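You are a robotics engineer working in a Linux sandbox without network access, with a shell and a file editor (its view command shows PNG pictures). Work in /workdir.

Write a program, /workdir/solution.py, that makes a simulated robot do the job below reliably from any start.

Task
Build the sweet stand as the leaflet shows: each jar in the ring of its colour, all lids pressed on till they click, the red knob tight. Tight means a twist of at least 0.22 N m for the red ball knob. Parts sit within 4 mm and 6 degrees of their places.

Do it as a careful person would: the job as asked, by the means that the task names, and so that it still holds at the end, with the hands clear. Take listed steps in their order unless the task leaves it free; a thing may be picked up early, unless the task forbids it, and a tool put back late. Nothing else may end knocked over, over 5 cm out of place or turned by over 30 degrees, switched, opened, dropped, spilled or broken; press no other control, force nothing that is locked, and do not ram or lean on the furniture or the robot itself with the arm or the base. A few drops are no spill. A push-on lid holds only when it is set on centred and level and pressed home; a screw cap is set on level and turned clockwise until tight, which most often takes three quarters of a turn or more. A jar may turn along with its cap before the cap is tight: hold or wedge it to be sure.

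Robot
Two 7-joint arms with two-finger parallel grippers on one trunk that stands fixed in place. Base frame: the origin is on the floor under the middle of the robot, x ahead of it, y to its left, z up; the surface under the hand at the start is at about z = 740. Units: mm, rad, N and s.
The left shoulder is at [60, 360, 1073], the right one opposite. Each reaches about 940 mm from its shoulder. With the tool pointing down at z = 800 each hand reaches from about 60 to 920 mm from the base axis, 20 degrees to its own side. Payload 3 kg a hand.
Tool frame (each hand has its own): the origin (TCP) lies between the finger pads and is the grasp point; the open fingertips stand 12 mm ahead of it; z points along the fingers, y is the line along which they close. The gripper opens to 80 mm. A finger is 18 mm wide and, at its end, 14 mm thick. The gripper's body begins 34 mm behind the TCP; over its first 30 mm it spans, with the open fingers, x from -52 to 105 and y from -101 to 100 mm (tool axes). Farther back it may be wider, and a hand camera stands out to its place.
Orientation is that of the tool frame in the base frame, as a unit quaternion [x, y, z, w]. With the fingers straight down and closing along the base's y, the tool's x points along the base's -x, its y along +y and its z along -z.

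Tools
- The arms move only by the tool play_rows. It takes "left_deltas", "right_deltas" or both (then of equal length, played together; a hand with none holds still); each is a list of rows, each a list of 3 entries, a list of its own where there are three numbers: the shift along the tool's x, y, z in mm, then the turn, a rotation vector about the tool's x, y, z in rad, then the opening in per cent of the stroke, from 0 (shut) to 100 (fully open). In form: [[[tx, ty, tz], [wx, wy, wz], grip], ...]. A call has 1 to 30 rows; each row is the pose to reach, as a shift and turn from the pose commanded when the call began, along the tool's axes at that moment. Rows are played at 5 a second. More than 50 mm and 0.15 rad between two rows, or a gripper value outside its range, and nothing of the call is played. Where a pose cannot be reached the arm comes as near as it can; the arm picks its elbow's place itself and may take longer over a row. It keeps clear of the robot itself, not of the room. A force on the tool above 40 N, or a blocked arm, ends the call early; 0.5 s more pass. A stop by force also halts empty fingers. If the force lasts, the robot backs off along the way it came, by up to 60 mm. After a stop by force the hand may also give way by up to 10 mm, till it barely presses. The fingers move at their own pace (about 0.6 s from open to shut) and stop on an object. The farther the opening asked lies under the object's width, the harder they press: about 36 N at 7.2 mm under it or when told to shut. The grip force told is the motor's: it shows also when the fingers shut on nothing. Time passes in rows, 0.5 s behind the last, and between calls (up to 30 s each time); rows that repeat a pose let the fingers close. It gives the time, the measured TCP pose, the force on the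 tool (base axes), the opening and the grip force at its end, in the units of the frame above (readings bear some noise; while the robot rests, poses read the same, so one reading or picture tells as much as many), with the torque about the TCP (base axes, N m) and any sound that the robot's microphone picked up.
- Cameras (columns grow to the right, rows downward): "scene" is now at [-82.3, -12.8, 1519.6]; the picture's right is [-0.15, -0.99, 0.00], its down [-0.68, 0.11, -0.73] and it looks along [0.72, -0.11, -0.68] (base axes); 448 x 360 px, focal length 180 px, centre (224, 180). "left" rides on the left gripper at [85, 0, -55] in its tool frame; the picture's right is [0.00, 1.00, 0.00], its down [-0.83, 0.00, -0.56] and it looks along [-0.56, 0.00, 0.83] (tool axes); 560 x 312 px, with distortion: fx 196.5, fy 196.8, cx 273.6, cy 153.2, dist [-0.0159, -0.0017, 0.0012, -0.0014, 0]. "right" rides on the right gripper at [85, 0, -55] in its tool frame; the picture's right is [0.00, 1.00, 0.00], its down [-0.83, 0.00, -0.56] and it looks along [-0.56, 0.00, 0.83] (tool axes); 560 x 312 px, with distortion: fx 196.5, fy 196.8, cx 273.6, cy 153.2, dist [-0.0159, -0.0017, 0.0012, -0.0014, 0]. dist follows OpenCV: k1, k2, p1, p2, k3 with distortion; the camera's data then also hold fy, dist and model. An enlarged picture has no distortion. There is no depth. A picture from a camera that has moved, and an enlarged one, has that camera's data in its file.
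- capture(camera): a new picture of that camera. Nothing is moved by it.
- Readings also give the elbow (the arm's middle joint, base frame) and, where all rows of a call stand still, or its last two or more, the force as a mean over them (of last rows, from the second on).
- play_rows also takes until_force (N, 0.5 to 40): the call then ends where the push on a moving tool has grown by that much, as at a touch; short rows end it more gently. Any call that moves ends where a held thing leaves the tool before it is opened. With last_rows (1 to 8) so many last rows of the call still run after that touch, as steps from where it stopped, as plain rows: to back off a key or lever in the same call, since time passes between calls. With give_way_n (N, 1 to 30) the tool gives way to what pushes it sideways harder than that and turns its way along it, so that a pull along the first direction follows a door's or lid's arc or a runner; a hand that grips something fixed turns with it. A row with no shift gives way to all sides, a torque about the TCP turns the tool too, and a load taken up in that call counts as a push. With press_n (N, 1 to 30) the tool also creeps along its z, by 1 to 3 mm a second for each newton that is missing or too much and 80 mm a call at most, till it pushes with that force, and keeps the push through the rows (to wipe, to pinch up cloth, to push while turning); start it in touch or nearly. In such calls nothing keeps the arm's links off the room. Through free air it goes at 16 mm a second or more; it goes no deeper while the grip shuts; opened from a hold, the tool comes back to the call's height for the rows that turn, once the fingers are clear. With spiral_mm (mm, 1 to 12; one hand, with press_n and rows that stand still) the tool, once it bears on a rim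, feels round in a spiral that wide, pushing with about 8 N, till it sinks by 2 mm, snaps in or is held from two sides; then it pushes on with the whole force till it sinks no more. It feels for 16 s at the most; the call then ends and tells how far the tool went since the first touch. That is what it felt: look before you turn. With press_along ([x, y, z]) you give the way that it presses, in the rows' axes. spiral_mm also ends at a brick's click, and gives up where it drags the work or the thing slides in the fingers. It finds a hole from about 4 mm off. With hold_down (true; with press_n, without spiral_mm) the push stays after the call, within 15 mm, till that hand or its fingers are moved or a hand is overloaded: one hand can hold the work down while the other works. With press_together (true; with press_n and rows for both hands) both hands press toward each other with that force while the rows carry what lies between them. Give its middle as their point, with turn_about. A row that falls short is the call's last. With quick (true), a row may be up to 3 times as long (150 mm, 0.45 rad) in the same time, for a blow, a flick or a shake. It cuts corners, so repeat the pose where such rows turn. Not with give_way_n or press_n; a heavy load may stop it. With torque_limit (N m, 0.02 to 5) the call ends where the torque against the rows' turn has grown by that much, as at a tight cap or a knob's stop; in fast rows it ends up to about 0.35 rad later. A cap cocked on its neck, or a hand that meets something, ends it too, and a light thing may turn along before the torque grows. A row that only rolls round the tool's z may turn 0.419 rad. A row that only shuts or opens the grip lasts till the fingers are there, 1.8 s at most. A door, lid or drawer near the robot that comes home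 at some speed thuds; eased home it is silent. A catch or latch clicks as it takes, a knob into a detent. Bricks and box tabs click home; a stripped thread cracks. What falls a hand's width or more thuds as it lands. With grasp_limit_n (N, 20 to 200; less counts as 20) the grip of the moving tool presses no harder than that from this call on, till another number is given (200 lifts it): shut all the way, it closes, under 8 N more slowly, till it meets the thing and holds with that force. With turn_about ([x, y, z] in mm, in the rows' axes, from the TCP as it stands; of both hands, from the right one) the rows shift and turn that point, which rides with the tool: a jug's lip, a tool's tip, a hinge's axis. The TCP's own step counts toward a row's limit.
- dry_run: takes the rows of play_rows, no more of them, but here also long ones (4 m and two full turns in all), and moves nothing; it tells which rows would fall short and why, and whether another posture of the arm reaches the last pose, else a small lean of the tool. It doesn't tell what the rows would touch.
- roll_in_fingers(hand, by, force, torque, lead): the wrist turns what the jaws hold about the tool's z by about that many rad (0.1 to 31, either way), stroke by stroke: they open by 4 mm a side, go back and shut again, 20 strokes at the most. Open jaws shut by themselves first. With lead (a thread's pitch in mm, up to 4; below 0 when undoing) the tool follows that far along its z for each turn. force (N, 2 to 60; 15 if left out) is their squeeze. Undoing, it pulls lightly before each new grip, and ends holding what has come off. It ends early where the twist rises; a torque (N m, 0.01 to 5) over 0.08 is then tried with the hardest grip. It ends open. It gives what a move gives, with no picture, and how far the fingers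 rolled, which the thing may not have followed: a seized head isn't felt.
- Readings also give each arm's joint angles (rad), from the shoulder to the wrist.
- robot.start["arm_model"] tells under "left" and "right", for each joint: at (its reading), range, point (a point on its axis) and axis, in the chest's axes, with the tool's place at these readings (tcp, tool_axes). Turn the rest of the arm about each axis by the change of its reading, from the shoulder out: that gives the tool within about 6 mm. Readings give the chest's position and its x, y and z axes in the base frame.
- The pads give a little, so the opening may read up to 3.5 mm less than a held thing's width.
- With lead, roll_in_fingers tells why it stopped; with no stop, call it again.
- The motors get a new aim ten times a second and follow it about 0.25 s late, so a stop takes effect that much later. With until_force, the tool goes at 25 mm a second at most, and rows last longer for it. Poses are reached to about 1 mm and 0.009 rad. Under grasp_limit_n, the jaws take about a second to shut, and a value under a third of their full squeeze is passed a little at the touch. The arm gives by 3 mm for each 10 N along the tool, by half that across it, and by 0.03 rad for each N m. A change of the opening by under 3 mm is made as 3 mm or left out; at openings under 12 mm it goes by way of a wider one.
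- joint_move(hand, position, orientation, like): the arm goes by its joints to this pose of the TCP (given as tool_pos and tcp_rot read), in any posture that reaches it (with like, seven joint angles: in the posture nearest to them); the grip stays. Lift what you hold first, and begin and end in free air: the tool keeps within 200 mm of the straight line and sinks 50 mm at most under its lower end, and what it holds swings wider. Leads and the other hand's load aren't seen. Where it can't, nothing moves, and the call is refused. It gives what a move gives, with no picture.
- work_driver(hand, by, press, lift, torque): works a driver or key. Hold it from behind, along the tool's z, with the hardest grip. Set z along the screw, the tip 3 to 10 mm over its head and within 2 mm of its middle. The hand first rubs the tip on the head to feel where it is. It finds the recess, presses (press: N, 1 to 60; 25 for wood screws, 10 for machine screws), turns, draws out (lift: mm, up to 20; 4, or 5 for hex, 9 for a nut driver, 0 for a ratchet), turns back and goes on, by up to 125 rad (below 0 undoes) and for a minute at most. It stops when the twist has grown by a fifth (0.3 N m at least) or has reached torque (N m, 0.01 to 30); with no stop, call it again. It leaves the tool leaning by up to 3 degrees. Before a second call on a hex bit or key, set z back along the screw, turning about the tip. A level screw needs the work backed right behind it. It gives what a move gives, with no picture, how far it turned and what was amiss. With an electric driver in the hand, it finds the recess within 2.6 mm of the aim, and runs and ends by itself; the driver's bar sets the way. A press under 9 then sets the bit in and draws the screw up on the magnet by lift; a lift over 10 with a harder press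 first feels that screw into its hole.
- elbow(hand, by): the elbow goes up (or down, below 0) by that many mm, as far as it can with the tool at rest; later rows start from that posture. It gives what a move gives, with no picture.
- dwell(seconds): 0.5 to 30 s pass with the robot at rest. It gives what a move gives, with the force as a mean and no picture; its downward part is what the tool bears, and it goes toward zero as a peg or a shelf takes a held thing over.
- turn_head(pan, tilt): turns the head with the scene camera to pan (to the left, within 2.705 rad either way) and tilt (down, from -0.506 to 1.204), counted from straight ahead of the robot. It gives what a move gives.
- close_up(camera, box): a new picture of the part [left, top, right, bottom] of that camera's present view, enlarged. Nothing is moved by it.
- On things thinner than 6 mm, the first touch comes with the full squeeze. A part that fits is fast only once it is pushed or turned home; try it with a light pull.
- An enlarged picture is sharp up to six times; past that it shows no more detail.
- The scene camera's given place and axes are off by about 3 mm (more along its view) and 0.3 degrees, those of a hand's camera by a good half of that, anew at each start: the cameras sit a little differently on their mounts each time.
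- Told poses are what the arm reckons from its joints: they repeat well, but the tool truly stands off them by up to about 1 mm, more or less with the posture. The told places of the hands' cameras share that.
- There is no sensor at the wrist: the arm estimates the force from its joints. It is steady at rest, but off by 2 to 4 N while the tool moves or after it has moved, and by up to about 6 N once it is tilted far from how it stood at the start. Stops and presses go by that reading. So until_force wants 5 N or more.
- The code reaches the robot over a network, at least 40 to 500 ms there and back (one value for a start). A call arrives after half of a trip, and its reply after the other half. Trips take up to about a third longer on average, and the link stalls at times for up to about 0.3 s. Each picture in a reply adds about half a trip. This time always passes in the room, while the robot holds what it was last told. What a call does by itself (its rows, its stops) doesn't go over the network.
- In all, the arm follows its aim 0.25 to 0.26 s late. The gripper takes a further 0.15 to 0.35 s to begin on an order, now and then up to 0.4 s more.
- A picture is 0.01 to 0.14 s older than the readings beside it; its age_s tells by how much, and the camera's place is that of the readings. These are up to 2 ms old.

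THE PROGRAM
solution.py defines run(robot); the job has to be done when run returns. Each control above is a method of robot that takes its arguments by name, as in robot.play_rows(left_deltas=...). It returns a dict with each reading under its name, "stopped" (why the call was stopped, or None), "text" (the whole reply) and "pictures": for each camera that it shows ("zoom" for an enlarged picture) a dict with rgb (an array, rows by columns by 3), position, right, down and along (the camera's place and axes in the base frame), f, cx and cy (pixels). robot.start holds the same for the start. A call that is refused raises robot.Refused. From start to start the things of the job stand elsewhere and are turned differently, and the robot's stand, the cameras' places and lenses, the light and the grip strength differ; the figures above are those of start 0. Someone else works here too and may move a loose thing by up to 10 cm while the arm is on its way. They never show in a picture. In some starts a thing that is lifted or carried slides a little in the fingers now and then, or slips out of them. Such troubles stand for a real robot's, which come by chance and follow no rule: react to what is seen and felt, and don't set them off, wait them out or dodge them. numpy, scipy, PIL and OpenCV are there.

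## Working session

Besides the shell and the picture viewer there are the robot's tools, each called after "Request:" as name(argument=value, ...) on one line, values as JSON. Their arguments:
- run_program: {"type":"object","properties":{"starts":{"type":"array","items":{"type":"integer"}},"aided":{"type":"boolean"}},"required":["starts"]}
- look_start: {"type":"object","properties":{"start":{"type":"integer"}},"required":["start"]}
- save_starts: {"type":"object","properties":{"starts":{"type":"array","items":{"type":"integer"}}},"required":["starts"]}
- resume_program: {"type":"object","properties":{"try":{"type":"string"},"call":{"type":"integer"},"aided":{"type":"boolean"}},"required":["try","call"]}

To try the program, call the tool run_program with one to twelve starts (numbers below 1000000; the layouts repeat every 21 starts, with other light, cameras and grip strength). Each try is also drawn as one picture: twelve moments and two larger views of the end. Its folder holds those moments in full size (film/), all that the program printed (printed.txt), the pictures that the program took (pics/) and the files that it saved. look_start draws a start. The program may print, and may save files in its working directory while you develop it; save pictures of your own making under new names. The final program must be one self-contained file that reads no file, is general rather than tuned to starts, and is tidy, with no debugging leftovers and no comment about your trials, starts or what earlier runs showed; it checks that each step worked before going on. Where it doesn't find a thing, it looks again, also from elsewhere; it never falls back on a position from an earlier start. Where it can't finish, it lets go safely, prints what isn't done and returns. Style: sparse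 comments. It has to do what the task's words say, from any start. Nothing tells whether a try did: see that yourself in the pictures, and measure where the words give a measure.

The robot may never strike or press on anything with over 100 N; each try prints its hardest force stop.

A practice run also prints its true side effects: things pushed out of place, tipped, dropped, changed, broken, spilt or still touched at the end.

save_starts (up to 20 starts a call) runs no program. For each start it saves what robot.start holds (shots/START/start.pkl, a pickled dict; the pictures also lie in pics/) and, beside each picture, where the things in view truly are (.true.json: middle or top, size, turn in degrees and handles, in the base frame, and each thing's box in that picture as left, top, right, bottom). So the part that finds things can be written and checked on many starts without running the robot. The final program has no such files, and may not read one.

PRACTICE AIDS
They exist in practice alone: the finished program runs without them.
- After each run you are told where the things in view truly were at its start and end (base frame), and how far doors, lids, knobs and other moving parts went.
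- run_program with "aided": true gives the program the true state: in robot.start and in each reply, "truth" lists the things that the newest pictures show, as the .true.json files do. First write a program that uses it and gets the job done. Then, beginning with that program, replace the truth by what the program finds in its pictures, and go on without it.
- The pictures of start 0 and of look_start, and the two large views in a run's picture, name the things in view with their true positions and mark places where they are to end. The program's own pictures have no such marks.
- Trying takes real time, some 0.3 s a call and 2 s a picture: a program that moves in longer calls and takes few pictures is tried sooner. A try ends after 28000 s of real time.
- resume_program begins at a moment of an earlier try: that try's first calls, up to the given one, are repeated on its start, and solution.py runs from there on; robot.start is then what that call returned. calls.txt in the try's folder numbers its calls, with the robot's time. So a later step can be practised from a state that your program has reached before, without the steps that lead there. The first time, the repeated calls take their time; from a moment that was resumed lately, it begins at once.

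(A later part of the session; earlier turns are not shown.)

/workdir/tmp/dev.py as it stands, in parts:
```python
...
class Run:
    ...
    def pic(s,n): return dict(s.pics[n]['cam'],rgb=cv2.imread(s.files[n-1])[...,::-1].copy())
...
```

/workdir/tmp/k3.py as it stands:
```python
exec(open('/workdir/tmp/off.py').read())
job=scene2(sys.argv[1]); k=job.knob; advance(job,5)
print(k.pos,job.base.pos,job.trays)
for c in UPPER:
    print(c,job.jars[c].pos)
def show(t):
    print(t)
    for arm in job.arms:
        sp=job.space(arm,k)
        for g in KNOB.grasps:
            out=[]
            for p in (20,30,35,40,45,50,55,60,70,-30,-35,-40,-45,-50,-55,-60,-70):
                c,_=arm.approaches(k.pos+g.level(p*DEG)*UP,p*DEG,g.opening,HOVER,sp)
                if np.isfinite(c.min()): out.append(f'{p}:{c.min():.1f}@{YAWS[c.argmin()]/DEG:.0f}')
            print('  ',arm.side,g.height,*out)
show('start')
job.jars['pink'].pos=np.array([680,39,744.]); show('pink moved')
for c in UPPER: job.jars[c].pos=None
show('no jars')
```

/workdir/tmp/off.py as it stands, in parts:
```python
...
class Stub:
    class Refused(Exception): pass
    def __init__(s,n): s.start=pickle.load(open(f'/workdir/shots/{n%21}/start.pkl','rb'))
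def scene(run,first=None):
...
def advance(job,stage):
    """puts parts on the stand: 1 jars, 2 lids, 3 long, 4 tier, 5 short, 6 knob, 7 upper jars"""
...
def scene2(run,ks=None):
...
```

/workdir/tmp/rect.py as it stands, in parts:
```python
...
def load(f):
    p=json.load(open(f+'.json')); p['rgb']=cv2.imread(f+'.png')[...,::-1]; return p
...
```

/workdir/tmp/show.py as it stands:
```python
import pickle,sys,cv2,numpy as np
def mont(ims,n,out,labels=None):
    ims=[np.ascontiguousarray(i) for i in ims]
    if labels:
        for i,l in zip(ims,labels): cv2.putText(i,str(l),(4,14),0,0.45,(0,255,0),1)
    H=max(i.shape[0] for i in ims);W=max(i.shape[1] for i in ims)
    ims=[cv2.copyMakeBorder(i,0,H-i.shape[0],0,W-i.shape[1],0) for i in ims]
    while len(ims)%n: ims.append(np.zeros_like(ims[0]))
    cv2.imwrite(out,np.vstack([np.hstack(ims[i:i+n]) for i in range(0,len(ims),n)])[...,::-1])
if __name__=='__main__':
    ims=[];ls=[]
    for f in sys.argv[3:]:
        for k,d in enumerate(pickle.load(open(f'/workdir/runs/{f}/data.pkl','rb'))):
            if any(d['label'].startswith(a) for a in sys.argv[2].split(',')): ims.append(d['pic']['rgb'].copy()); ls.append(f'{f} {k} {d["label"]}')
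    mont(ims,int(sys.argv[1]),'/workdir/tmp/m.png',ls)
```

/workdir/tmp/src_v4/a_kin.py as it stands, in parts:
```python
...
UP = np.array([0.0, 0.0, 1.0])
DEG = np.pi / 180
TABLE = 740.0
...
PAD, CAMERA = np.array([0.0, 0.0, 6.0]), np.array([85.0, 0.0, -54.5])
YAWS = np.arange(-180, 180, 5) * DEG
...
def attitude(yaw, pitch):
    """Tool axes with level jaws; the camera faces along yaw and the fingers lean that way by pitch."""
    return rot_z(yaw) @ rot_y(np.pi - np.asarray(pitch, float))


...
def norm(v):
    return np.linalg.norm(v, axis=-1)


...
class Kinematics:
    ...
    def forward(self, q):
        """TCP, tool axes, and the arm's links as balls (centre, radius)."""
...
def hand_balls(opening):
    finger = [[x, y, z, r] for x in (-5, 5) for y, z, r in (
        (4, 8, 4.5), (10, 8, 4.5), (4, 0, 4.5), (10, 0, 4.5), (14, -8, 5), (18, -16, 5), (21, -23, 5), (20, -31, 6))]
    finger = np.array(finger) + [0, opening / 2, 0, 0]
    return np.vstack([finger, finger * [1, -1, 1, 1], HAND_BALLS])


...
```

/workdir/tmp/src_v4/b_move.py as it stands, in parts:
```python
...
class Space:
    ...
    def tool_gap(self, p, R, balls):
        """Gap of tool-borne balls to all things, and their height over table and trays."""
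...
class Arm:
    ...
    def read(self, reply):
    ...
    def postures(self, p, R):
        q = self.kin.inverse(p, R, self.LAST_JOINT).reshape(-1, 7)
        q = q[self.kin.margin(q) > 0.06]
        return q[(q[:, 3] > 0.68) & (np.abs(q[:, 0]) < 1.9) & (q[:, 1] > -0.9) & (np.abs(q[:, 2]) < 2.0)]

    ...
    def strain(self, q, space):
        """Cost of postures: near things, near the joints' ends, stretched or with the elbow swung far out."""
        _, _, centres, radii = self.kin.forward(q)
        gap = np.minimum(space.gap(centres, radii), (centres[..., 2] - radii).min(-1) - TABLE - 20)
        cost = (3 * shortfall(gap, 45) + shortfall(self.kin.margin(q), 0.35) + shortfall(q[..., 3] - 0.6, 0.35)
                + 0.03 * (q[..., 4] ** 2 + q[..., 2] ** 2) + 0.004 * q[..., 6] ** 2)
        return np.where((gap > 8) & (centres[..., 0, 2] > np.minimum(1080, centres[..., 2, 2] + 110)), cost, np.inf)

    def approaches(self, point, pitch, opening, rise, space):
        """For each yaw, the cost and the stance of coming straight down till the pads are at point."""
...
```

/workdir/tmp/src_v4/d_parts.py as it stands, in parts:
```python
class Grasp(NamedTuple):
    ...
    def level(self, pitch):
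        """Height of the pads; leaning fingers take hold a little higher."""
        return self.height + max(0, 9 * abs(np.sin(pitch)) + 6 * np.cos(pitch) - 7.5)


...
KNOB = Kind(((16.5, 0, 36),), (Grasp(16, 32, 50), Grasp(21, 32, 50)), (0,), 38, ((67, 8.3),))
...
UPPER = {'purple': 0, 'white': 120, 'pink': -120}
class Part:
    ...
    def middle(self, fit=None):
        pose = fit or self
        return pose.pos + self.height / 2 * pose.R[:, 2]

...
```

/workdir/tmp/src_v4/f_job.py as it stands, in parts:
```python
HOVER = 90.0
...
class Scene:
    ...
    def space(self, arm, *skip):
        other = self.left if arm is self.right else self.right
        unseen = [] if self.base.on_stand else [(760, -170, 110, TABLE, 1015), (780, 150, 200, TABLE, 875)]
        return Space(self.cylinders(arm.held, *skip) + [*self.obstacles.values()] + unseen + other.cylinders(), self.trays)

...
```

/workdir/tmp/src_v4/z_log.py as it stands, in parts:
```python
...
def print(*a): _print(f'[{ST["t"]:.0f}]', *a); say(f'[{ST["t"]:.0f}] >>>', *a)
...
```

```bash
cd /workdir; export OPENBLAS_NUM_THREADS=1; grep -n -E "search|relay|clear_way|>>>|survey" runs/021_start7/log.txt | cut -c1-220 | head -70; cat tmp/exp4.py; sed -i 's#shots/{n%21}/start.pkl#shots/{n%21%20}/start.pkl#' tmp/off.py; python3 tmp/k3.py 022_start20
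```

```text
3:  [638] survey ['long sleeve', 'short sleeve', 'knob', 'orange jar', 'yellow jar', 'lid'] cpu 5.7
5:  [654] search ('long sleeve', array([866.3,  21.5, 756. ]), 90, (array([838.,  79., 741.]), -67.0, 90)) cpu 5.1
7:  [673] search ('short sleeve', array([585.7,  -1.5, 752.1]), 88, (array([615.,  -1., 741.]), 4.0, 90)) cpu 3.5
9:  [683] search ('knob', array([ 580.8, -181. ,  748.9]), 66, None) cpu 5.0
11:  [698] search ('orange jar', array([751.2, 376. , 768.7]), 91, (array([713., 364., 729.]), 195.0, 90)) cpu 11.8
13:  [723] search ('yellow jar', array([655.5, -68.4, 765.8]), 90, (array([618., -76., 731.]), 189.0, 90)) cpu 10.4
17:[824] >>> the lid is not found
18:  [824] search ('lid', None, 0, False) cpu 72.6
22:[853] >>> setback: the blue jar is not where it was
24:  [970] survey ['long sleeve', 'short sleeve', 'knob', 'orange jar', 'yellow jar', 'lid'] cpu 5.4
26:  [984] search ('long sleeve', array([866.4,  21.6, 756. ]), 90, (array([838.,  79., 741.]), -67.0, 90)) cpu 4.9
28:  [1003] search ('short sleeve', array([585.2,  -1.4, 751.9]), 89, (array([615.,  -1., 741.]), 4.0, 90)) cpu 3.2
30:  [1014] search ('knob', array([ 585.7, -178.9,  748.1]), 65, None) cpu 3.4
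32:  [1028] search ('orange jar', array([751. , 375.6, 767.7]), 90, (array([713., 364., 729.]), 195.0, 90)) cpu 13.9
34:  [1055] search ('yellow jar', array([655.7, -68.3, 766.3]), 90, (array([618., -76., 731.]), 189.0, 90)) cpu 4.1
36:  [1084] search ('lid', array([ 723.9, -142. ,  805.1]), 90, None) cpu 26.2
80:  [1285] search ('orange jar', array([758.8,   1.1, 738.8]), 0, (array([760.,   2., 744.]), 72.0, 0)) cpu 3.2
81:  [1285] relay ('orange jar', True, array([758.8,   1.1, 738.8])) cpu 26.2
110:  [1381] search ('yellow jar', array([ 598.3, -100.3,  739.1]), 0, (array([ 599., -100.,  740.]), -39.0, 0)) cpu 3.3
111:  [1381] relay ('yellow jar', True, array([ 598.3, -100.3,  739.1])) cpu 9.8
142:  [1453] relay ('lid', False, array([ 723.1, -139. ,  805.1])) cpu 2.7
143:  [1453] clear_way ('lid', False) cpu 4.8
144:[1453] >>> setback: no way to fetch the lid
145:  [1499] survey ['long sleeve', 'short sleeve', 'knob', 'lid'] cpu 1.4
147:  [1512] search ('long sleeve', array([866.7,  21.8, 756.7]), 90, (array([838.,  79., 742.]), -67.0, 90)) cpu 4.6
149:  [1529] search ('short sleeve', array([585.7,  -1.3, 751.4]), 89, (array([615.,   0., 741.]), 4.0, 90)) cpu 3.1
151:  [1541] search ('knob', array([ 580.6, -181. ,  748.8]), 66, None) cpu 5.6
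154:  [1583] search ('lid', array([ 577.7, -322.5,  765. ]), 142, None) cpu 33.4
174:  [1602] relay ('lid', False, array([ 577.7, -322.5,  765. ])) cpu 20.5
175:  [1602] relay ('knob', False, array([ 580.6, -181. ,  748.8])) cpu 5.0
176:  [1602] clear_way ('lid', False) cpu 5.4
177:[1602] >>> setback: no way to fetch the lid
178:  [1661] survey ['long sleeve', 'short sleeve', 'knob', 'lid'] cpu 1.3
180:  [1676] search ('long sleeve', array([866.9,  21.9, 757. ]), 90, (array([838.,  79., 742.]), -67.0, 90)) cpu 4.6
182:  [1694] search ('short sleeve', array([584.5,  -1.5, 751.7]), 91, (array([615.,   0., 741.]), 4.0, 90)) cpu 3.1
184:  [1705] search ('knob', array([ 585. , -178.9,  748.7]), 67, None) cpu 4.3
186:  [1714] search ('lid', array([ 579. , -321.9,  764.4]), 142, None) cpu 4.1
288:  [1957] search ('long sleeve', array([ 599.3, -104.4,  737.3]), 0, (array([ 599., -105.,  740.]), 182.0, 0)) cpu 6.3
289:  [1957] relay ('long sleeve', True, array([ 599.3, -104.4,  737.3])) cpu 14.3
330:  [2092] relay ('short sleeve', False, array([584.5,  -1.5, 751.7])) cpu 7.7
336:[2125] >>> setback: the short sleeve slipped out
337:  [2161] survey ['short sleeve', 'knob', 'lid'] cpu 1.0
339:  [2168] search ('short sleeve', array([605.6, -89.8, 749.6]), 74, (array([604., -59., 736.]), 111.0, 110)) cpu 9.2
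341:  [2183] search ('knob', array([ 579. , -182. ,  749.2]), 67, None) cpu 6.0
343:  [2197] search ('lid', array([ 577.8, -322.6,  764.9]), 141, None) cpu 4.4
358:  [2257] search ('short sleeve', array([620.9,   1.4, 740.6]), 0, (array([621.,   1., 744.]), 65.0, 180)) cpu 3.3
359:  [2257] relay ('short sleeve', True, array([620.9,   1.4, 740.6])) cpu 9.5
396:  [2312] relay ('knob', False, array([ 579. , -182. ,  749.2])) cpu 3.5
397:  [2312] clear_way ('knob', False) cpu 2.8
398:[2312] >>> setback: no way to fetch the knob
399:  [2354] survey ['knob', 'lid'] cpu 0.9
401:  [2362] search ('knob', array([ 579.6, -181.5,  748.7]), 67, None) cpu 6.3
403:  [2376] search ('lid', array([ 577.7, -322.5,  764.8]), 141, None) cpu 4.4
404:  [2384] relay ('knob', False, array([ 579.6, -181.5,  748.7])) cpu 3.8
405:  [2384] clear_way ('knob', False) cpu 3.1
406:[2384] >>> setback: no way to fetch the knob
407:  [2424] survey ['knob', 'lid'] cpu 0.9
409:  [2432] search ('knob', array([ 592.8, -178.6,  745.1]), 67, None) cpu 6.0
411:  [2445] search ('lid', array([ 577.6, -322.5,  765.4]), 141, None) cpu 4.3
412:  [2453] relay ('knob', False, array([ 592.8, -178.6,  745.1])) cpu 4.4
413:  [2453] clear_way ('knob', False) cpu 3.5
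414:[2453] >>> setback: no way to fetch the knob
415:  [2495] survey ['knob', 'lid'] cpu 1.0
418:  [2516] search ('knob', array([ 583.5, -180.2,  747.7]), 64, None) cpu 16.0
420:  [2531] search ('lid', array([ 577.7, -322.7,  765.7]), 141, None) cpu 19.1
421:  [2553] relay ('knob', False, array([ 583.5, -180.2,  747.7])) cpu 4.0
422:  [2553] clear_way ('knob', False) cpu 3.1
423:[2553] >>> setback: no way to fetch the knob
424:  [2598] survey ['knob', 'lid'] cpu 1.0
426:  [2605] search ('knob', array([ 583.8, -180.1,  748.2]), 65, None) cpu 5.7

def _run(robot):
    job = Job(robot)
    for arm in job.arms: job.calibrate(arm)
    job.recover()
    lids = sorted(job.lids, key=lambda l: l.pos[0])
    jars = sorted(job.jars.values(), key=lambda j: j.pos[0])
    todo = [(jars[0], 0, 80), (jars[2], 0, 75), (job.short, 0, 75), (job.knob, 0, 75), (job.long, 0, 60), (lids[0], -25, 85), (lids[1], -25, 100), (lids[2], -25, 60)]
    dropped = []
    for part, p0, p1 in todo:
        try:
            arm = job.left if part.pos[1] > -100 else job.right
            job.call_on(arm)
            spots = [s for s in job.free_spots(part)]
            if part in jars[2:3]: spots = [np.array([700, 360., 740])] + spots
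            if part is lids[2]: spots = [np.array([720, -700., 740])] + spots
            for spot in spots:
                plan = job.plan(arm, part, part.pos, part.R, (p0, p0 + 10, p0 + 20, p0 + 30), job.put_stances(arm, part, spot, HOVER))
                if plan: break
            job.take(arm, part, plan)
            best = None
            for z in range(25, 160, 8):
                cost, qs = arm.approaches(spot + z * UP, p1 * DEG, 40, 1, job.space(arm, part))
                low = (attitude(YAWS, p1 * DEG + 0 * YAWS) @ (arm.load[:, :3] - PAD).T)[:, 2].min() - 7
                if np.isfinite(cost.min()) and z + low > 6:
                    cost += job.rng.random(len(cost)) * .3
                    best = cost.argmin(); break
            held = arm.held; arm.held = None; arm.load = arm.load; part.pos = None
            arm.travel(qs[best], job.space(arm))
            arm.hold(None); arm.jaws(arm.opening + 25); arm.stay(10)
            arm.way_out = arm.p[2] + 90; arm.back_out()
            job.obstacles[len(dropped)] = (*spot[:2], 45, 740, 795)
            dropped.append((part, spot)); say('dropped', part.name, spot, z, YAWS[best] / DEG)
        except Exception as e:
            print('skip', part.name, repr(e)); arm.hold(None)
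    job.overview(0)
    seen = {}
    for d in LOG:
        if d['k'] == 'pic' and d['n'] > ST['n'] - 9:
            for t in d['truth']: seen[t['name'], round(t['centre'][0] / 9), round(t['centre'][1] / 9)] = t
    for t in seen.values():
        if t['tilt'] > 5: print(t['name'], t['centre'], t['tilt'], t['yaw'], t['foot_top_z'])
    for part, spot in dropped:
        arm = job.left if spot[1] > 50 else job.right
        for az in (180, 70, -70):
            try: job.inspect(arm, spot + 15 * UP, 230, 100, polar(70, az, 0))
            except Trouble as e: print(e)
    for arm in job.arms: job.park(arm)
[876.76  -9.09 744.  ] [ 786.64 -210.61  740.  ] [Tray(middle=array([768., 106.]), yaw=np.float64(0.0)), Tray(middle=array([ 758., -516.]), yaw=np.float64(0.026179938779914945))]
purple [868.85 155.63 744.  ]
white [767.77 219.06 744.  ]
pink [767.35  67.12 744.  ]
start
   left 16
   left 21
   right 16
   right 21 -40:3.3@-170
pink moved
   left 16
   left 21
   right 16
   right 21 -40:4.2@-170
no jars
   left 16
   left 21
   right 16
   right 21 -40:2.9@-170
```

```bash
cd /workdir; export OPENBLAS_NUM_THREADS=1; cat > tmp/why.py <<'E'
def why(arm,point,pitch,opening,rise,space):
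    R, balls = attitude(YAWS, pitch + 0 * YAWS), hand_balls(opening)
    low = point - R @ PAD
    heights = np.linspace(0, rise, int(rise / 22) + 2)
    gap, floor = space.tool_gap(low + heights[:, None, None] * UP, R, balls)
    gap, floor = gap.min(0), floor.min(0); s=''
    costs=arm.approaches(point,pitch,opening,rise,space)[0]
    for i in range(len(YAWS)):
        if np.isnan(gap[i]): s+=' '; continue
        q = arm.postures(low[i], R[i]); high = arm.postures(low[i] + rise * UP, R[i])
        if not len(q): s+='.'
        elif not len(high): s+=','
        elif gap[i]<=3.5: s+='g'
        elif floor[i]<=.5: s+='f'
        elif np.isfinite(costs[i]): s+=str(min(9,int(costs[i])))
        else:
            _, _, c, r = arm.kin.forward(q)
            s+='L' if (space.gap(c,r)<=8).all() else 'T' if ((c[...,2]-r).min(-1)-TABLE-20<=8).all() else 'E' if np.isinf(arm.strain(q,space)).all() else 'H'
    return s
E
cat > tmp/k4.py <<'E'
exec(open('/workdir/tmp/off.py').read());exec(open('/workdir/tmp/why.py').read())
job=scene2(sys.argv[1]); k=job.knob; advance(job,5)
print(job.obstacles)
for c in UPPER: job.jars[c].pos=None
print(' '*12+''.join(f'{int(round(a/DEG)):<6}' for a in YAWS[::6]))
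for arm in job.arms:
    sp=job.space(arm,k); g=KNOB.grasps[1]
    for p in (20,30,35,40,-30,-35,-40,-45,-50,-55,-60,-65,-70):
        print(f'{arm.side:6}{p:5}',why(arm,k.pos+g.level(p*DEG)*UP,p*DEG,g.opening,HOVER,sp))
E
python3 tmp/k4.py 022_start20; python3 tmp/k4.py 022_start29
```

```text
{'peg of the long sleeve': (np.float64(876.7955500711932), np.float64(219.6838771540812), 6, 740.0, 775.0), 'peg of the short sleeve': (np.float64(696.5984847956572), np.float64(154.40439732760146), 6, 740.0, 775.0)}
            -180  -150  -120  -90   -60   -30   0     30    60    90    120   150   
left     20 ........................................................................
left     30 ........................................................................
left     35 ........................................................................
left     40 ........................................................................
left    -30 ........................................................................
left    -35 ........................................................................
left    -40 ........................................................................
left    -45 ........................................................................
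left    -50 ........................................................................
left    -55 ........................................................................
left    -60 ........................................................................
left    -65 ........................................................................
left    -70 ........................................................................
right    20 ........................................................................
right    30 ........................................................................
right    35 ........................................................................
right    40 ......................................fgggggg...........................
right   -30 ........................................................................
right   -35 ........................................................................
right   -40 ..2ggggg................................................................
right   -45 ggggggggg...............................................................
right   -50 ggggggggggg............................................................g
right   -55 gggggggggggg..........................................................gg
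right   -60 gggggggggggg..........................................................gg
right   -65 gg......gggg..........................................................gg
right   -70 gg......gggg..........................................................gg
{'peg of the long sleeve': (np.float64(894.1558706884329), np.float64(217.14989131628874), 6, 740.0, 775.0), 'peg of the short sleeve': (np.float64(885.5317860985106), np.float64(128.28410254130034), 6, 740.0, 775.0)}
            -180  -150  -120  -90   -60   -30   0     30    60    90    120   150   
left     20 ........................................................................
left     30 ........................................................................
left     35 ........................................................................
left     40 ........................................................................
left    -30 ........................................................................
left    -35 ........................................................................
left    -40 ........................................................................
left    -45 .................................................................12gggg.
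left    -50 ................................................................112ggggg
left    -55 g.............................................................00.34ggggg
left    -60 gg............................................................111.....gg
left    -65 g.............................................................f.........
left    -70 g.............................................................f.........
right    20 ........................................................................
right    30 ........................................................................
right    35 .......................................ggggg............................
right    40 ....................................gggggggggg..........................
right   -30 ........................................................................
right   -35 ...ggggg................................................................
right   -40 ggggggggg...............................................................
right   -45 gggggggggg.............................................................g
right   -50 gggggggggggg..........................................................gg
right   -55 ggggggggggggg.........................................................gg
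right   -60 ggggggggggggg........................................................ggg
right   -65 ggg....gggggg........................................................ggg
right   -70 ggg....gggggg.........................................................gg
```

```bash
cd /workdir; export OPENBLAS_NUM_THREADS=1; cat > tmp/k5.py <<'E'
exec(open('/workdir/tmp/off.py').read());exec(open('/workdir/tmp/why.py').read())
job=scene2(sys.argv[1]); k=job.knob
print(k.pos,[round(norm(k.middle()-a.kin.shoulder)) for a in job.arms])
print({p.name:[round(norm(p.pos+p.kind.grasps[0].height*UP-a.kin.shoulder)) for a in job.arms] for p in job.parts if p.kind.grasps and min(norm(p.pos+p.kind.grasps[0].height*UP-a.kin.shoulder) for a in job.arms)>850})
print(' '*12+''.join(f'{int(round(a/DEG)):<6}' for a in YAWS[::6]))
for arm in job.arms:
    sp=job.space(arm,k,*job.jars.values(),job.long,job.short); g=KNOB.grasps[1]
    for p in (-30,-35,-40,-45,-50,-55,-60):
        print(f'{arm.side:6}{p:5}',why(arm,k.pos+g.level(p*DEG)*UP,p*DEG,g.opening,HOVER,sp))
E
for s in 20 29 36 38; do python3 tmp/k5.py 022_start$s; done; python3 - <<'E'
import json,glob,numpy as np
for n in range(20):
    T={}
    for f in glob.glob(f'/workdir/shots/{n}/pics/*.true.json'):
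        d=json.load(open(f)); d=d if isinstance(d,list) else d.get('things',d)
        for t in d:
            if 'knob' in t['name'] or 'base' in t['name'] or 'sleeve' in t['name']: T[t['name']]=t['centre']
    print(n,T)
E
```

```text
[876.76  -9.09 744.  ] [949, 942]
{'long sleeve': [856, 1024], 'knob': [949, 942], 'purple jar': [874, 994], 'lid': [1172, 879]}
            -180  -150  -120  -90   -60   -30   0     30    60    90    120   150   
left    -30 ........................................................................
left    -35 ........................................................................
left    -40 ........................................................................
left    -45 ........................................................................
left    -50 ........................................................................
left    -55 ........................................................................
left    -60 ........................................................................
right   -30 ........................................................................
right   -35 ........................................................................
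right   -40 ..211000................................................................
right   -45 gg2210011...............................................................
right   -50 ggg32122L22............................................................g
right   -55 ggggT4LL2ggg..........................................................gg
right   -60 ggggggfffggg..........................................................gg
[872.71 -10.31 744.  ] [946, 938]
{'upper tier': [1237, 856], 'long sleeve': [873, 1037], 'short sleeve': [906, 1003], 'knob': [946, 938], 'lid': [1167, 870]}
            -180  -150  -120  -90   -60   -30   0     30    60    90    120   150   
left    -30 ........................................................................
left    -35 ........................................................................
left    -40 ........................................................................
left    -45 .................................................................12gggg.
left    -50 ................................................................112ggggg
left    -55 g.............................................................00.34ggggg
left    -60 gg............................................................111.....gg
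right   -30 ........................................................................
right   -35 ...21100................................................................
right   -40 222221101...............................................................
right   -45 gggggg223g.............................................................g
right   -50 gggggg3Lgggg..........................................................gg
right   -55 ggggggggggggg.........................................................gg
right   -60 ggggggggggggg........................................................ggg
[849.55 137.81 744.  ] [877, 984]
{'long sleeve': [866, 1035], 'short sleeve': [907, 974], 'knob': [878, 984], 'lid': [1188, 883]}
            -180  -150  -120  -90   -60   -30   0     30    60    90    120   150   
left    -30 00111111222............................................00000000000000000
left    -35 00111111222E...........................................00000000000000000
left    -40 000111112ggg...........................................00000000000000000
left    -45 00011111gggg...........................................00000011100000000
left    -50 00011111gggg...........................................00000111100000000
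left    -55 00011111ggg............................................00011ggg210000000
left    -60 00011111ggg............................................11112gggg10000000
right   -30 ........................................................................
right   -35 ........................................................................
right   -40 ........................................................................
right   -45 ........................................................................
right   -50 ........................................................................
right   -55 ........................................................................
right   -60 ........................................................................
[834.33  -2.83 744.  ] [910, 908]
0 {'sweet stand base': [752.0, -142.0, 874.0], 'long spacer sleeve': [821.0, 258.0, 806.0], 'short spacer sleeve': [801.0, 138.0, 774.0]}
1 {'sweet stand base': [778.0, -209.0, 874.0], 'long spacer sleeve': [831.0, 212.0, 806.0], 'short spacer sleeve': [811.0, 116.0, 774.0]}
2 {'sweet stand base': [723.0, -204.0, 874.0], 'long spacer sleeve': [836.0, 216.0, 806.0], 'short spacer sleeve': [789.0, 66.0, 774.0]}
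3 {'sweet stand base': [750.0, -199.0, 874.0], 'long spacer sleeve': [840.0, 221.0, 806.0], 'short spacer sleeve': [797.0, 178.0, 774.0]}
4 {'sweet stand base': [767.0, -153.0, 874.0], 'long spacer sleeve': [838.0, 277.0, 806.0], 'short spacer sleeve': [843.0, 125.0, 774.0]}
5 {'sweet stand base': [732.0, -143.0, 874.0], 'long spacer sleeve': [825.0, 264.0, 806.0], 'short spacer sleeve': [787.0, 130.0, 774.0]}
6 {'sweet stand base': [751.0, -199.0, 874.0], 'long spacer sleeve': [827.0, 234.0, 806.0], 'short spacer sleeve': [844.0, 150.0, 774.0]}
7 {'sweet stand base': [757.0, -191.0, 874.0], 'long spacer sleeve': [828.0, 222.0, 806.0], 'short spacer sleeve': [826.0, 17.0, 774.0]}
8 {'sweet stand base': [789.0, -195.0, 874.0], 'long spacer sleeve': [894.0, 218.0, 806.0], 'short spacer sleeve': [886.0, 129.0, 774.0]}
9 {'sweet stand base': [763.0, -138.0, 874.0], 'long spacer sleeve': [829.0, 293.0, 806.0], 'short spacer sleeve': [825.0, 90.0, 774.0]}
10 {'sweet stand base': [768.0, -216.0, 874.0], 'long spacer sleeve': [825.0, 214.0, 806.0], 'short spacer sleeve': [829.0, 267.0, 770.0]}
11 {'sweet stand base': [728.0, -202.0, 874.0], 'long spacer sleeve': [815.0, 228.0, 806.0], 'short spacer sleeve': [822.0, 76.0, 774.0]}
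12 {'sweet stand base': [743.0, -209.0, 874.0], 'long spacer sleeve': [825.0, 214.0, 806.0], 'short spacer sleeve': [683.0, 127.0, 774.0]}
13 {'sweet stand base': [714.0, -204.0, 874.0], 'long spacer sleeve': [825.0, 214.0, 806.0], 'short spacer sleeve': [798.0, 267.0, 770.0]}
14 {'sweet stand base': [725.0, -195.0, 874.0], 'long spacer sleeve': [836.0, 207.0, 806.0], 'short spacer sleeve': [842.0, 120.0, 774.0]}
15 {'sweet stand base': [785.0, -189.0, 874.0], 'long spacer sleeve': [888.0, 222.0, 806.0], 'short spacer sleeve': [875.0, 87.0, 774.0]}
16 {'sweet stand base': [732.0, -215.0, 874.0], 'long spacer sleeve': [837.0, 210.0, 806.0], 'short spacer sleeve': [801.0, 109.0, 774.0]}
17 {'sweet stand base': [784.0, -207.0, 874.0], 'long spacer sleeve': [824.0, 227.0, 806.0], 'short spacer sleeve': [827.0, 42.0, 774.0]}
18 {'sweet stand base': [758.0, -164.0, 874.0], 'long spacer sleeve': [825.0, 264.0, 806.0], 'short spacer sleeve': [810.0, 184.0, 774.0]}
19 {'sweet stand base': [773.0, -209.0, 874.0], 'long spacer sleeve': [893.0, 202.0, 806.0], 'short spacer sleeve': [833.0, 20.0, 774.0]}Traceback (most recent call last):
  File "/workdir/tmp/k5.py", line 4, in <module>
    print({p.name:[round(norm(p.pos+p.kind.grasps[0].height*UP-a.kin.shoulder)) for a in job.arms] for p in job.parts if p.kind.grasps and min(norm(p.pos+p.kind.grasps[0].height*UP-a.kin.shoulder) for a in job.arms)>850})
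                                                                                                                                           ~~~^^^^^^^^^^^^^^^^^^^^^^^^^^^^^^^^^^^^^^^^^^^^^^^^^^^^^^^^^^^^^^^^^^^^^^^^^
  File "/workdir/tmp/k5.py", line 4, in <genexpr>
    print({p.name:[round(norm(p.pos+p.kind.grasps[0].height*UP-a.kin.shoulder)) for a in job.arms] for p in job.parts if p.kind.grasps and min(norm(p.pos+p.kind.grasps[0].height*UP-a.kin.shoulder) for a in job.arms)>850})
                                                                                                                                                    ~~~~~^~~~~~~~~~~~~~~~~~~~~~~~~~~
TypeError: unsupported operand type(s) for +: 'NoneType' and 'float'
```

```bash
cd /workdir; for d in runs/01[0-9]_* runs/02[01]_*; do echo "== $d"; grep -h -E "setback|Not done|built|thud|not found" $d/printed.txt | cut -c1-200 | head -14; done
```

```text
== runs/010_start1
== runs/010_start10
== runs/010_start2
== runs/010_start4
== runs/010_start7
== runs/010_start9
== runs/011_start0
== runs/012_start0
== runs/012_start1
== runs/012_start2
== runs/012_start4
== runs/012_start7
== runs/012_start9
== runs/013_start7
== runs/014_start7
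== runs/015_start7
== runs/016_start0
== runs/016_start2
== runs/016_start4
== runs/016_start7
== runs/017_start0
[553] setback: the upper tier slipped out
== runs/018_start0
[590] setback: the upper tier slipped out
[725] setback: no room for the short sleeve
[734] setback: no room for the short sleeve
[742] setback: no room for the short sleeve
[750] setback: no room for the short sleeve
[758] setback: no room for the short sleeve
[768] setback: no room for the short sleeve
[784] Not done: the short sleeve is not on the rod; the knob is not on the rod; the knob is not tight; the purple jar is not in its ring; the white jar is not in its ring; the pink jar is not in its r
== runs/018_start2
[101] setback: the green jar is not where it was
[1179] The stand is built.
== runs/018_start4
[1376] The stand is built.
== runs/018_start7
[1093] The stand is built.
== runs/019_start0
[1252] The stand is built.
== runs/019_start1
[1036] setback: no free way for the right arm
[1142] setback: no free way for the right arm
[1488] The stand is built.
== runs/019_start3
[1277] The stand is built.
== runs/019_start5
[109] setback: the green jar is not where it was
[1281] setback: the white jar slipped out
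[1337] setback: the white jar is not found
[1490] setback: the white jar is not where it was
[1563] setback: the white jar is not where it was
[1642] setback: the white jar is not where it was
[1720] setback: the white jar is not where it was
[1797] setback: the white jar is not where it was
[1872] setback: the white jar is not where it was
[1878] Not done: the white jar is not in its ring; the purple jar is not closed; the white jar is not closed; the pink jar is not closed
== runs/019_start6
[323] setback: the lid slipped out
[325] ['heard: thud']
[1290] setback: the lid is not where it was
[1375] setback: no way to fetch the lid
[1441] setback: no way to fetch the lid
[1507] setback: no way to fetch the lid
[1577] setback: no way to fetch the lid
[1646] setback: no way to fetch the lid
[1714] setback: no way to fetch the lid
[1749] Not done: the pink jar is not closed
== runs/019_start8
[216] setback: the red jar is not where it was
[537] setback: the long sleeve is not where it was
[758] setback: the short sleeve is not where it was
[824] setback: the short sleeve is not where it was
[967] setback: no way to fetch the knob
[1042] setback: no way to fetch the knob
[1115] setback: no way to fetch the knob
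[1188] setback: no way to fetch the knob
[1257] setback: no way to fetch the knob
[1328] setback: no way to fetch the knob
[1328] Not done: the knob is not on the rod; the knob is not tight; the purple jar is not in its ring; the white jar is not in its ring; the pink jar is not in its ring; the purple jar is not closed; 
== runs/020_start3
[344] ['heard: thud']
== runs/020_start7
[395] ['heard: thud']
== runs/021_start7
[824] the lid is not found
[853] setback: the blue jar is not where it was
[1453] setback: no way to fetch the lid
[1602] setback: no way to fetch the lid
[2125] setback: the short sleeve slipped out
[2312] setback: no way to fetch the knob
[2384] setback: no way to fetch the knob
[2453] setback: no way to fetch the knob
[2553] setback: no way to fetch the knob
[2626] setback: no way to fetch the knob
[2693] setback: no way to fetch the knob
[2693] Not done: the knob is not on the rod; the knob is not tight; the purple jar is not in its ring; the white jar is not in its ring; the pink jar is not in its ring; the purple jar is not closed; 
```

```bash
cd /workdir; for d in 019_start6 019_start5 018_start0 017_start0 021_start7; do echo "== $d"; grep -n -B7 -A3 "slipped out" runs/$d/log.txt | cut -c1-330; done; cat tmp/slides.py | head -30
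```

```text
== 019_start6
111-  [290] sink 838 5.2 force [-0.2  1.8  2.7] cpu 0.0
112-    ! 291.7 ['heard: snap'] [811.9, -150.7, 870.5] 14.3 ['g', 'close_jar', 'stay', 'play', 'call']
113-  [296] close_jar blue jar DONE cpu 7.0
114-  [296] plan ('right', 'lid', [747.0, -393.0, 744.0], [20.5, 0, 0, 45, 0]) cpu 1.3
115-    #41 locate lid share 0.93 moved [1.9 0.1 0. ] tilt 0.0 err [-1.4 -2.2  0. ] prior [-3.3 -2.2  0. ]
116-    #42 locate lid share 0.56 moved [-0.3 -0.4  0. ] tilt 0.0 err [-1.7 -2.6  0. ] prior [-1.4 -2.2  0. ]
117-    ! 323.4 ['stopped (right hand): the held thing left the tool; the commanded pose is now the measured one'] [836.8, -281.1, 926.8] 0.0 ['come_over', 'travel', 'swing', 'jump', 'call']
118:[323] >>> setback: the lid slipped out
119-    ! 324.7 ['heard: thud'] [837.3, -282.1, 927.2] 12.1 ['free_hands', 'jaws', 'stay', 'play', 'call']
120-[325] >>> ['heard: thud']
121-  [367] survey ['lid'] cpu 4.3
== 019_start5
294-  [1234] seat_jar purple jar DONE cpu 23.9
295-  [1234] plan ('right', 'white jar', [792.0, 200.0, 744.0], None) cpu 15.5
296-  [1234] plan ('right', 'white jar', [640.0, 60.0, 744.0], [45, 35, 35, 20, -60]) cpu 6.0
297-  [1262] plan ('left', 'white jar', [792.0, 200.0, 744.0], [45, 0, 0, 40, -60]) cpu 3.1
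298-    #121 locate white jar share 0.84 moved [-1.1  0.1  0. ] tilt 0.0 err [-0.9 -1.1  0. ] prior [ 0.3 -1.2  0. ]
299-    #122 locate white jar share 0.79 moved [-0.1  0.1  0. ] tilt 0.0 err [-0.9 -1.   0. ] prior [-0.9 -1.1  0. ]
300-    ! 1281.1 ['stopped in row 8 (left hand): the held thing left the tool; the commanded pose is now the measured one'] [791.0, 200.4, 865.6] 0.0 ['take', 'back_out', 'slide', 'play', 'call']
301:[1281] >>> setback: the white jar slipped out
302-    #123 refine pink jar share 0.49 moved [2.4 1.  0. ] tilt 0.0 err [ 0.4 -2.   0. ] prior [-2. -3.  0.]
303-  [1322] survey ['white jar'] cpu 3.4
304-[1337] >>> setback: the white jar is not found
== 018_start0
155-    #71 locate long sleeve share 0.81 moved [-0.3 -0.5  0. ] tilt 0.0 err [-0.4  0.6  0. ] prior [-0.1  1.1  0. ]
156-  [568] thread long sleeve DONE cpu 19.7
157-    #72 locate rod share 0.87 moved [ 0.1 -0.1  0. ] tilt 0.0 err [-0. -0.  0.] prior [-0.1  0.1  0. ]
158-  [570] plan ('right', 'upper tier', [758.0, -513.0, 744.0], [-45, -45, -90, -90]) cpu 5.3
159-    #73 locate upper tier share 0.79 moved [ 1.4 -1.3  0. ] tilt 0.0 err [-0.1 -1.6  0. ] prior [-1.4 -0.3  0. ] yaw 0.1
160-    #74 locate upper tier share 0.70 moved [0.3 0.  0. ] tilt 0.0 err [ 0.2 -1.5  0. ] prior [-0.1 -1.6  0. ] yaw 0.4
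161-    ! 589.8 ['stopped in row 6 (right hand): the held thing left the tool; the commanded pose is now the measured one'] [759.1, -518.8, 830.6] 0.0 ['take', 'back_out', 'slide', 'play', 'call']
162:[590] >>> setback: the upper tier slipped out
163-  [629] survey ['upper tier'] cpu 2.8
164-    #84 fit_freely upper tier share 0.84 moved [ 0.4  1.8 -0.5] tilt 0.0 err [-0.4  0.9 -0.5] prior [-0.8 -0.9  0. ] yaw 0.2
165-    #84 fit_freely upper tier share 0.85 moved [0. 0. 0.] tilt 0.3 err [-0.4  0.9 -0.5] prior [-0.4  0.9 -0.5] yaw 0.0
== 017_start0
145-    #66 locate long sleeve share 0.78 moved [-0.4  0.8  0. ] tilt 0.0 err [-0.3  0.6  0. ] prior [ 0.1 -0.2  0. ]
146-  [532] thread long sleeve DONE cpu 19.4
147-    #67 locate rod share 0.87 moved [ 0.1 -0.   0. ] tilt 0.0 err [ 0.1 -0.3  0. ] prior [ 0.1 -0.2  0. ]
148-  [533] plan ('right', 'upper tier', [757.0, -513.0, 744.0], [-45, -45, -90, -90]) cpu 5.8
149-    #68 locate upper tier share 0.84 moved [ 1.5 -1.1  0. ] tilt 0.0 err [-0.1 -1.4  0. ] prior [-1.6 -0.3  0. ] yaw 0.0
150-    #69 locate upper tier share 0.71 moved [0.  0.2 0. ] tilt 0.0 err [-0.1 -1.3  0. ] prior [-0.1 -1.4  0. ] yaw 0.3
151-    ! 553.1 ['stopped in row 9 (right hand): the held thing left the tool; the commanded pose is now the measured one'] [759.0, -519.1, 866.1] 0.0 ['take', 'back_out', 'slide', 'play', 'call']
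152:[553] >>> setback: the upper tier slipped out
153-  [591] survey ['upper tier'] cpu 3.9
154-[599] >>> cpu 122
== 021_start7
329-  [2087] thread upper tier DONE cpu 4.3
330-  [2092] relay ('short sleeve', False, array([584.5,  -1.5, 751.7])) cpu 7.7
331-  [2092] plan ('short sleeve', [620.0, 0.0, 744.0], (37, (0, 40), (0, 15))) cpu 2.6
332-  [2092] plan ('short sleeve', [644.0, 3.0, 750.0], (37, (-40, -175), (49, 15))) cpu 2.4
333-    #223 locate short sleeve share 0.46 moved [-0.2 -3.1  0.2] tilt 88.8 err [30.1 -0.5  9.7] prior [30.3  2.5  9.5] truetilt 90
334-    #224 locate short sleeve share 0.54 moved [-2.4 -0.3  0.5] tilt 88.8 err [27.8 -0.8 10. ] prior [30.1 -0.5  9.5] truetilt 90
335-    ! 2125.1 ['stopped (left hand): the held thing left the tool; the commanded pose is now the measured one'] [611.1, 3.1, 860.3] 0.0 ['come_over', 'travel', 'swing', 'jump', 'call']
336:[2125] >>> setback: the short sleeve slipped out
337-  [2161] survey ['short sleeve', 'knob', 'lid'] cpu 1.0
338-  [2168] seek ('short sleeve', array([609.7,   5.7, 844.3]), '->', array([605.6, -89.8, 749.6]), 74, 0.58, 337) cpu 9.2
339-  [2168] search ('short sleeve', array([605.6, -89.8, 749.6]), 74, (array([604., -59., 736.]), 111.0, 110)) cpu 9.2
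import pickle,glob,numpy as np,sys
for f in sorted(glob.glob('/workdir/runs/0[12]*/log.pkl')):
    if len(sys.argv)>1 and not any(a in f for a in sys.argv[1:]): continue
    L=pickle.load(open(f,'rb')); seen=set(); out=[]; pics={d['n']:d for d in L if d['k']=='pic'}
    for m in L:
        if m['k']=='match' and m['by']=='check_hold' and m['ns'][0] not in seen:
            seen.add(m['ns'][0])
            if m['ns'][0]-1 in seen and 0: continue
            ms=[x for x in L if x['k']=='match' and x['by']=='check_hold' and x['ns']==m['ns']]
            z=m['true'][0][2] if m['true'] else max(ms,key=lambda x:x['out'][2])['out'][0][2]
            if m['pos'][2]-z>3: out.append(f"#{m['ns'][0]} {m['name']} {m['pos'][2]-z:.1f}{'' if m['true'] else '?'}")
    print(f.split('/')[-2],len(seen),out)
```

```bash
cd /workdir; export OPENBLAS_NUM_THREADS=1; sed -n 396,412p runs/021_start7/log.txt | cut -c1-250; cat tmp/l4.py; python3 - <<'E'
exec(open('/workdir/tmp/dev.py').read())
r=Run('021_start7')
ks=[k for k,d in r.pics.items() if 'seek' in d['by'] and 2350<d['t']<2380]
print(ks,[round(r.pics[k]['t']) for k in ks])
cv2.imwrite('/workdir/tmp/m.png',np.vstack([np.hstack([r.pic(k)['rgb'][...,::-1] for k in ks[i:i+3]]) for i in (0,3)]))
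E
```

```text
  [2312] relay ('knob', False, array([ 579. , -182. ,  749.2])) cpu 3.5
  [2312] clear_way ('knob', False) cpu 2.8
[2312] >>> setback: no way to fetch the knob
  [2354] survey ['knob', 'lid'] cpu 0.9
  [2362] seek ('knob', array([ 587.4, -196.3,  756.1]), '->', array([ 579.6, -181.5,  748.7]), 67, 0.52, 149) cpu 6.3
  [2362] search ('knob', array([ 579.6, -181.5,  748.7]), 67, None) cpu 6.3
  [2376] seek ('lid', array([ 585.3, -318.2,  754. ]), '->', array([ 577.7, -322.5,  764.8]), 141, 0.65, 414) cpu 4.4
  [2376] search ('lid', array([ 577.7, -322.5,  764.8]), 141, None) cpu 4.4
  [2384] relay ('knob', False, array([ 579.6, -181.5,  748.7])) cpu 3.8
  [2384] clear_way ('knob', False) cpu 3.1
[2384] >>> setback: no way to fetch the knob
  [2424] survey ['knob', 'lid'] cpu 0.9
  [2432] seek ('knob', array([ 587.5, -196. ,  755.8]), '->', array([ 592.8, -178.6,  745.1]), 67, 0.52, 155) cpu 6.0
  [2432] search ('knob', array([ 592.8, -178.6,  745.1]), 67, None) cpu 6.0
  [2445] seek ('lid', array([ 585.2, -318.1,  753.9]), '->', array([ 577.6, -322.5,  765.4]), 141, 0.68, 414) cpu 4.3
  [2445] search ('lid', array([ 577.6, -322.5,  765.4]), 141, None) cpu 4.3
  [2453] relay ('knob', False, array([ 592.8, -178.6,  745.1])) cpu 4.4
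exec(open('/workdir/tmp/off.py').read())
exec(open('/workdir/tmp/l1.py').read().split("if __name__")[0].split('\n',1)[1])
run=sys.argv[1]; r,job=scene(run); sets=close_sets(r)
ovs=[View(r.pic(k),r.pics[k]['mount']) for k in range(sets[0][0]-9,sets[0][0])]
moved=[]
for l in open(f'/workdir/runs/{run}/log.txt'):
    if ' plan ' in l and not 'None' in l: e=eval(l.split(' plan ')[1].split(' cpu')[0]); last=min([p for p in job.known() if p.name==e[1]],key=lambda p:norm(p.pos-e[2]))
    if l.startswith('dropped'): moved.append((last,np.array(l.split('[')[1].split(']')[0].split(),float)))
for p,spot in moved: p.pos=None
job.overview=lambda s:ovs; t0=time.time(); job.survey(); print('survey',[(p.name,p.pos,p.astray) for p,_ in moved],time.time()-t0)
for p,spot in moved:
    if p.astray: p.pos=None
for (p,spot),ks in zip(moved,sets):
    keep=p.pos; p.pos=None; t0=time.time()
    print(p.name,'spot',spot,'hints',[h.round().tolist() for h in job.places_to_look(p)],'%.0fs'%(time.time()-t0))
    it=iter([r.view(k) for k in ks]); job.inspect=lambda *a:next(it); t0=time.time()
    f=job.seek(p,spot); print('    ->',p.middle(f),round(tilt(f.R)/DEG),'%.2f'%f.share,f.points,'%.0fs'%(time.time()-t0),flush=True)
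    if f.share>p.kind.proof: p.pos,p.R=f.pos,f.R
print('false searches')
for p in (Part('lid',LID),job.knob,Part('short',SHORT),job.jars['white'],job.jars['red']):
    keep=p.pos; p.pos=None; out=[]
    for (_,spot),ks in list(zip(moved,sets))[::2]:
        it=iter([r.view(k) for k in ks]); job.inspect=lambda *a:next(it); t0=time.time(); f=job.seek(p,spot); out.append(f'{f.share:.2f} {p.middle(f).round()} {tilt(f.R)/DEG:.0f} n{f.points} {time.time()-t0:.0f}s')
    print(p.name,keep,out,flush=True); p.pos=keep
[264, 265, 266, 267, 268, 269] [2358, 2360, 2362, 2370, 2373, 2376]
```

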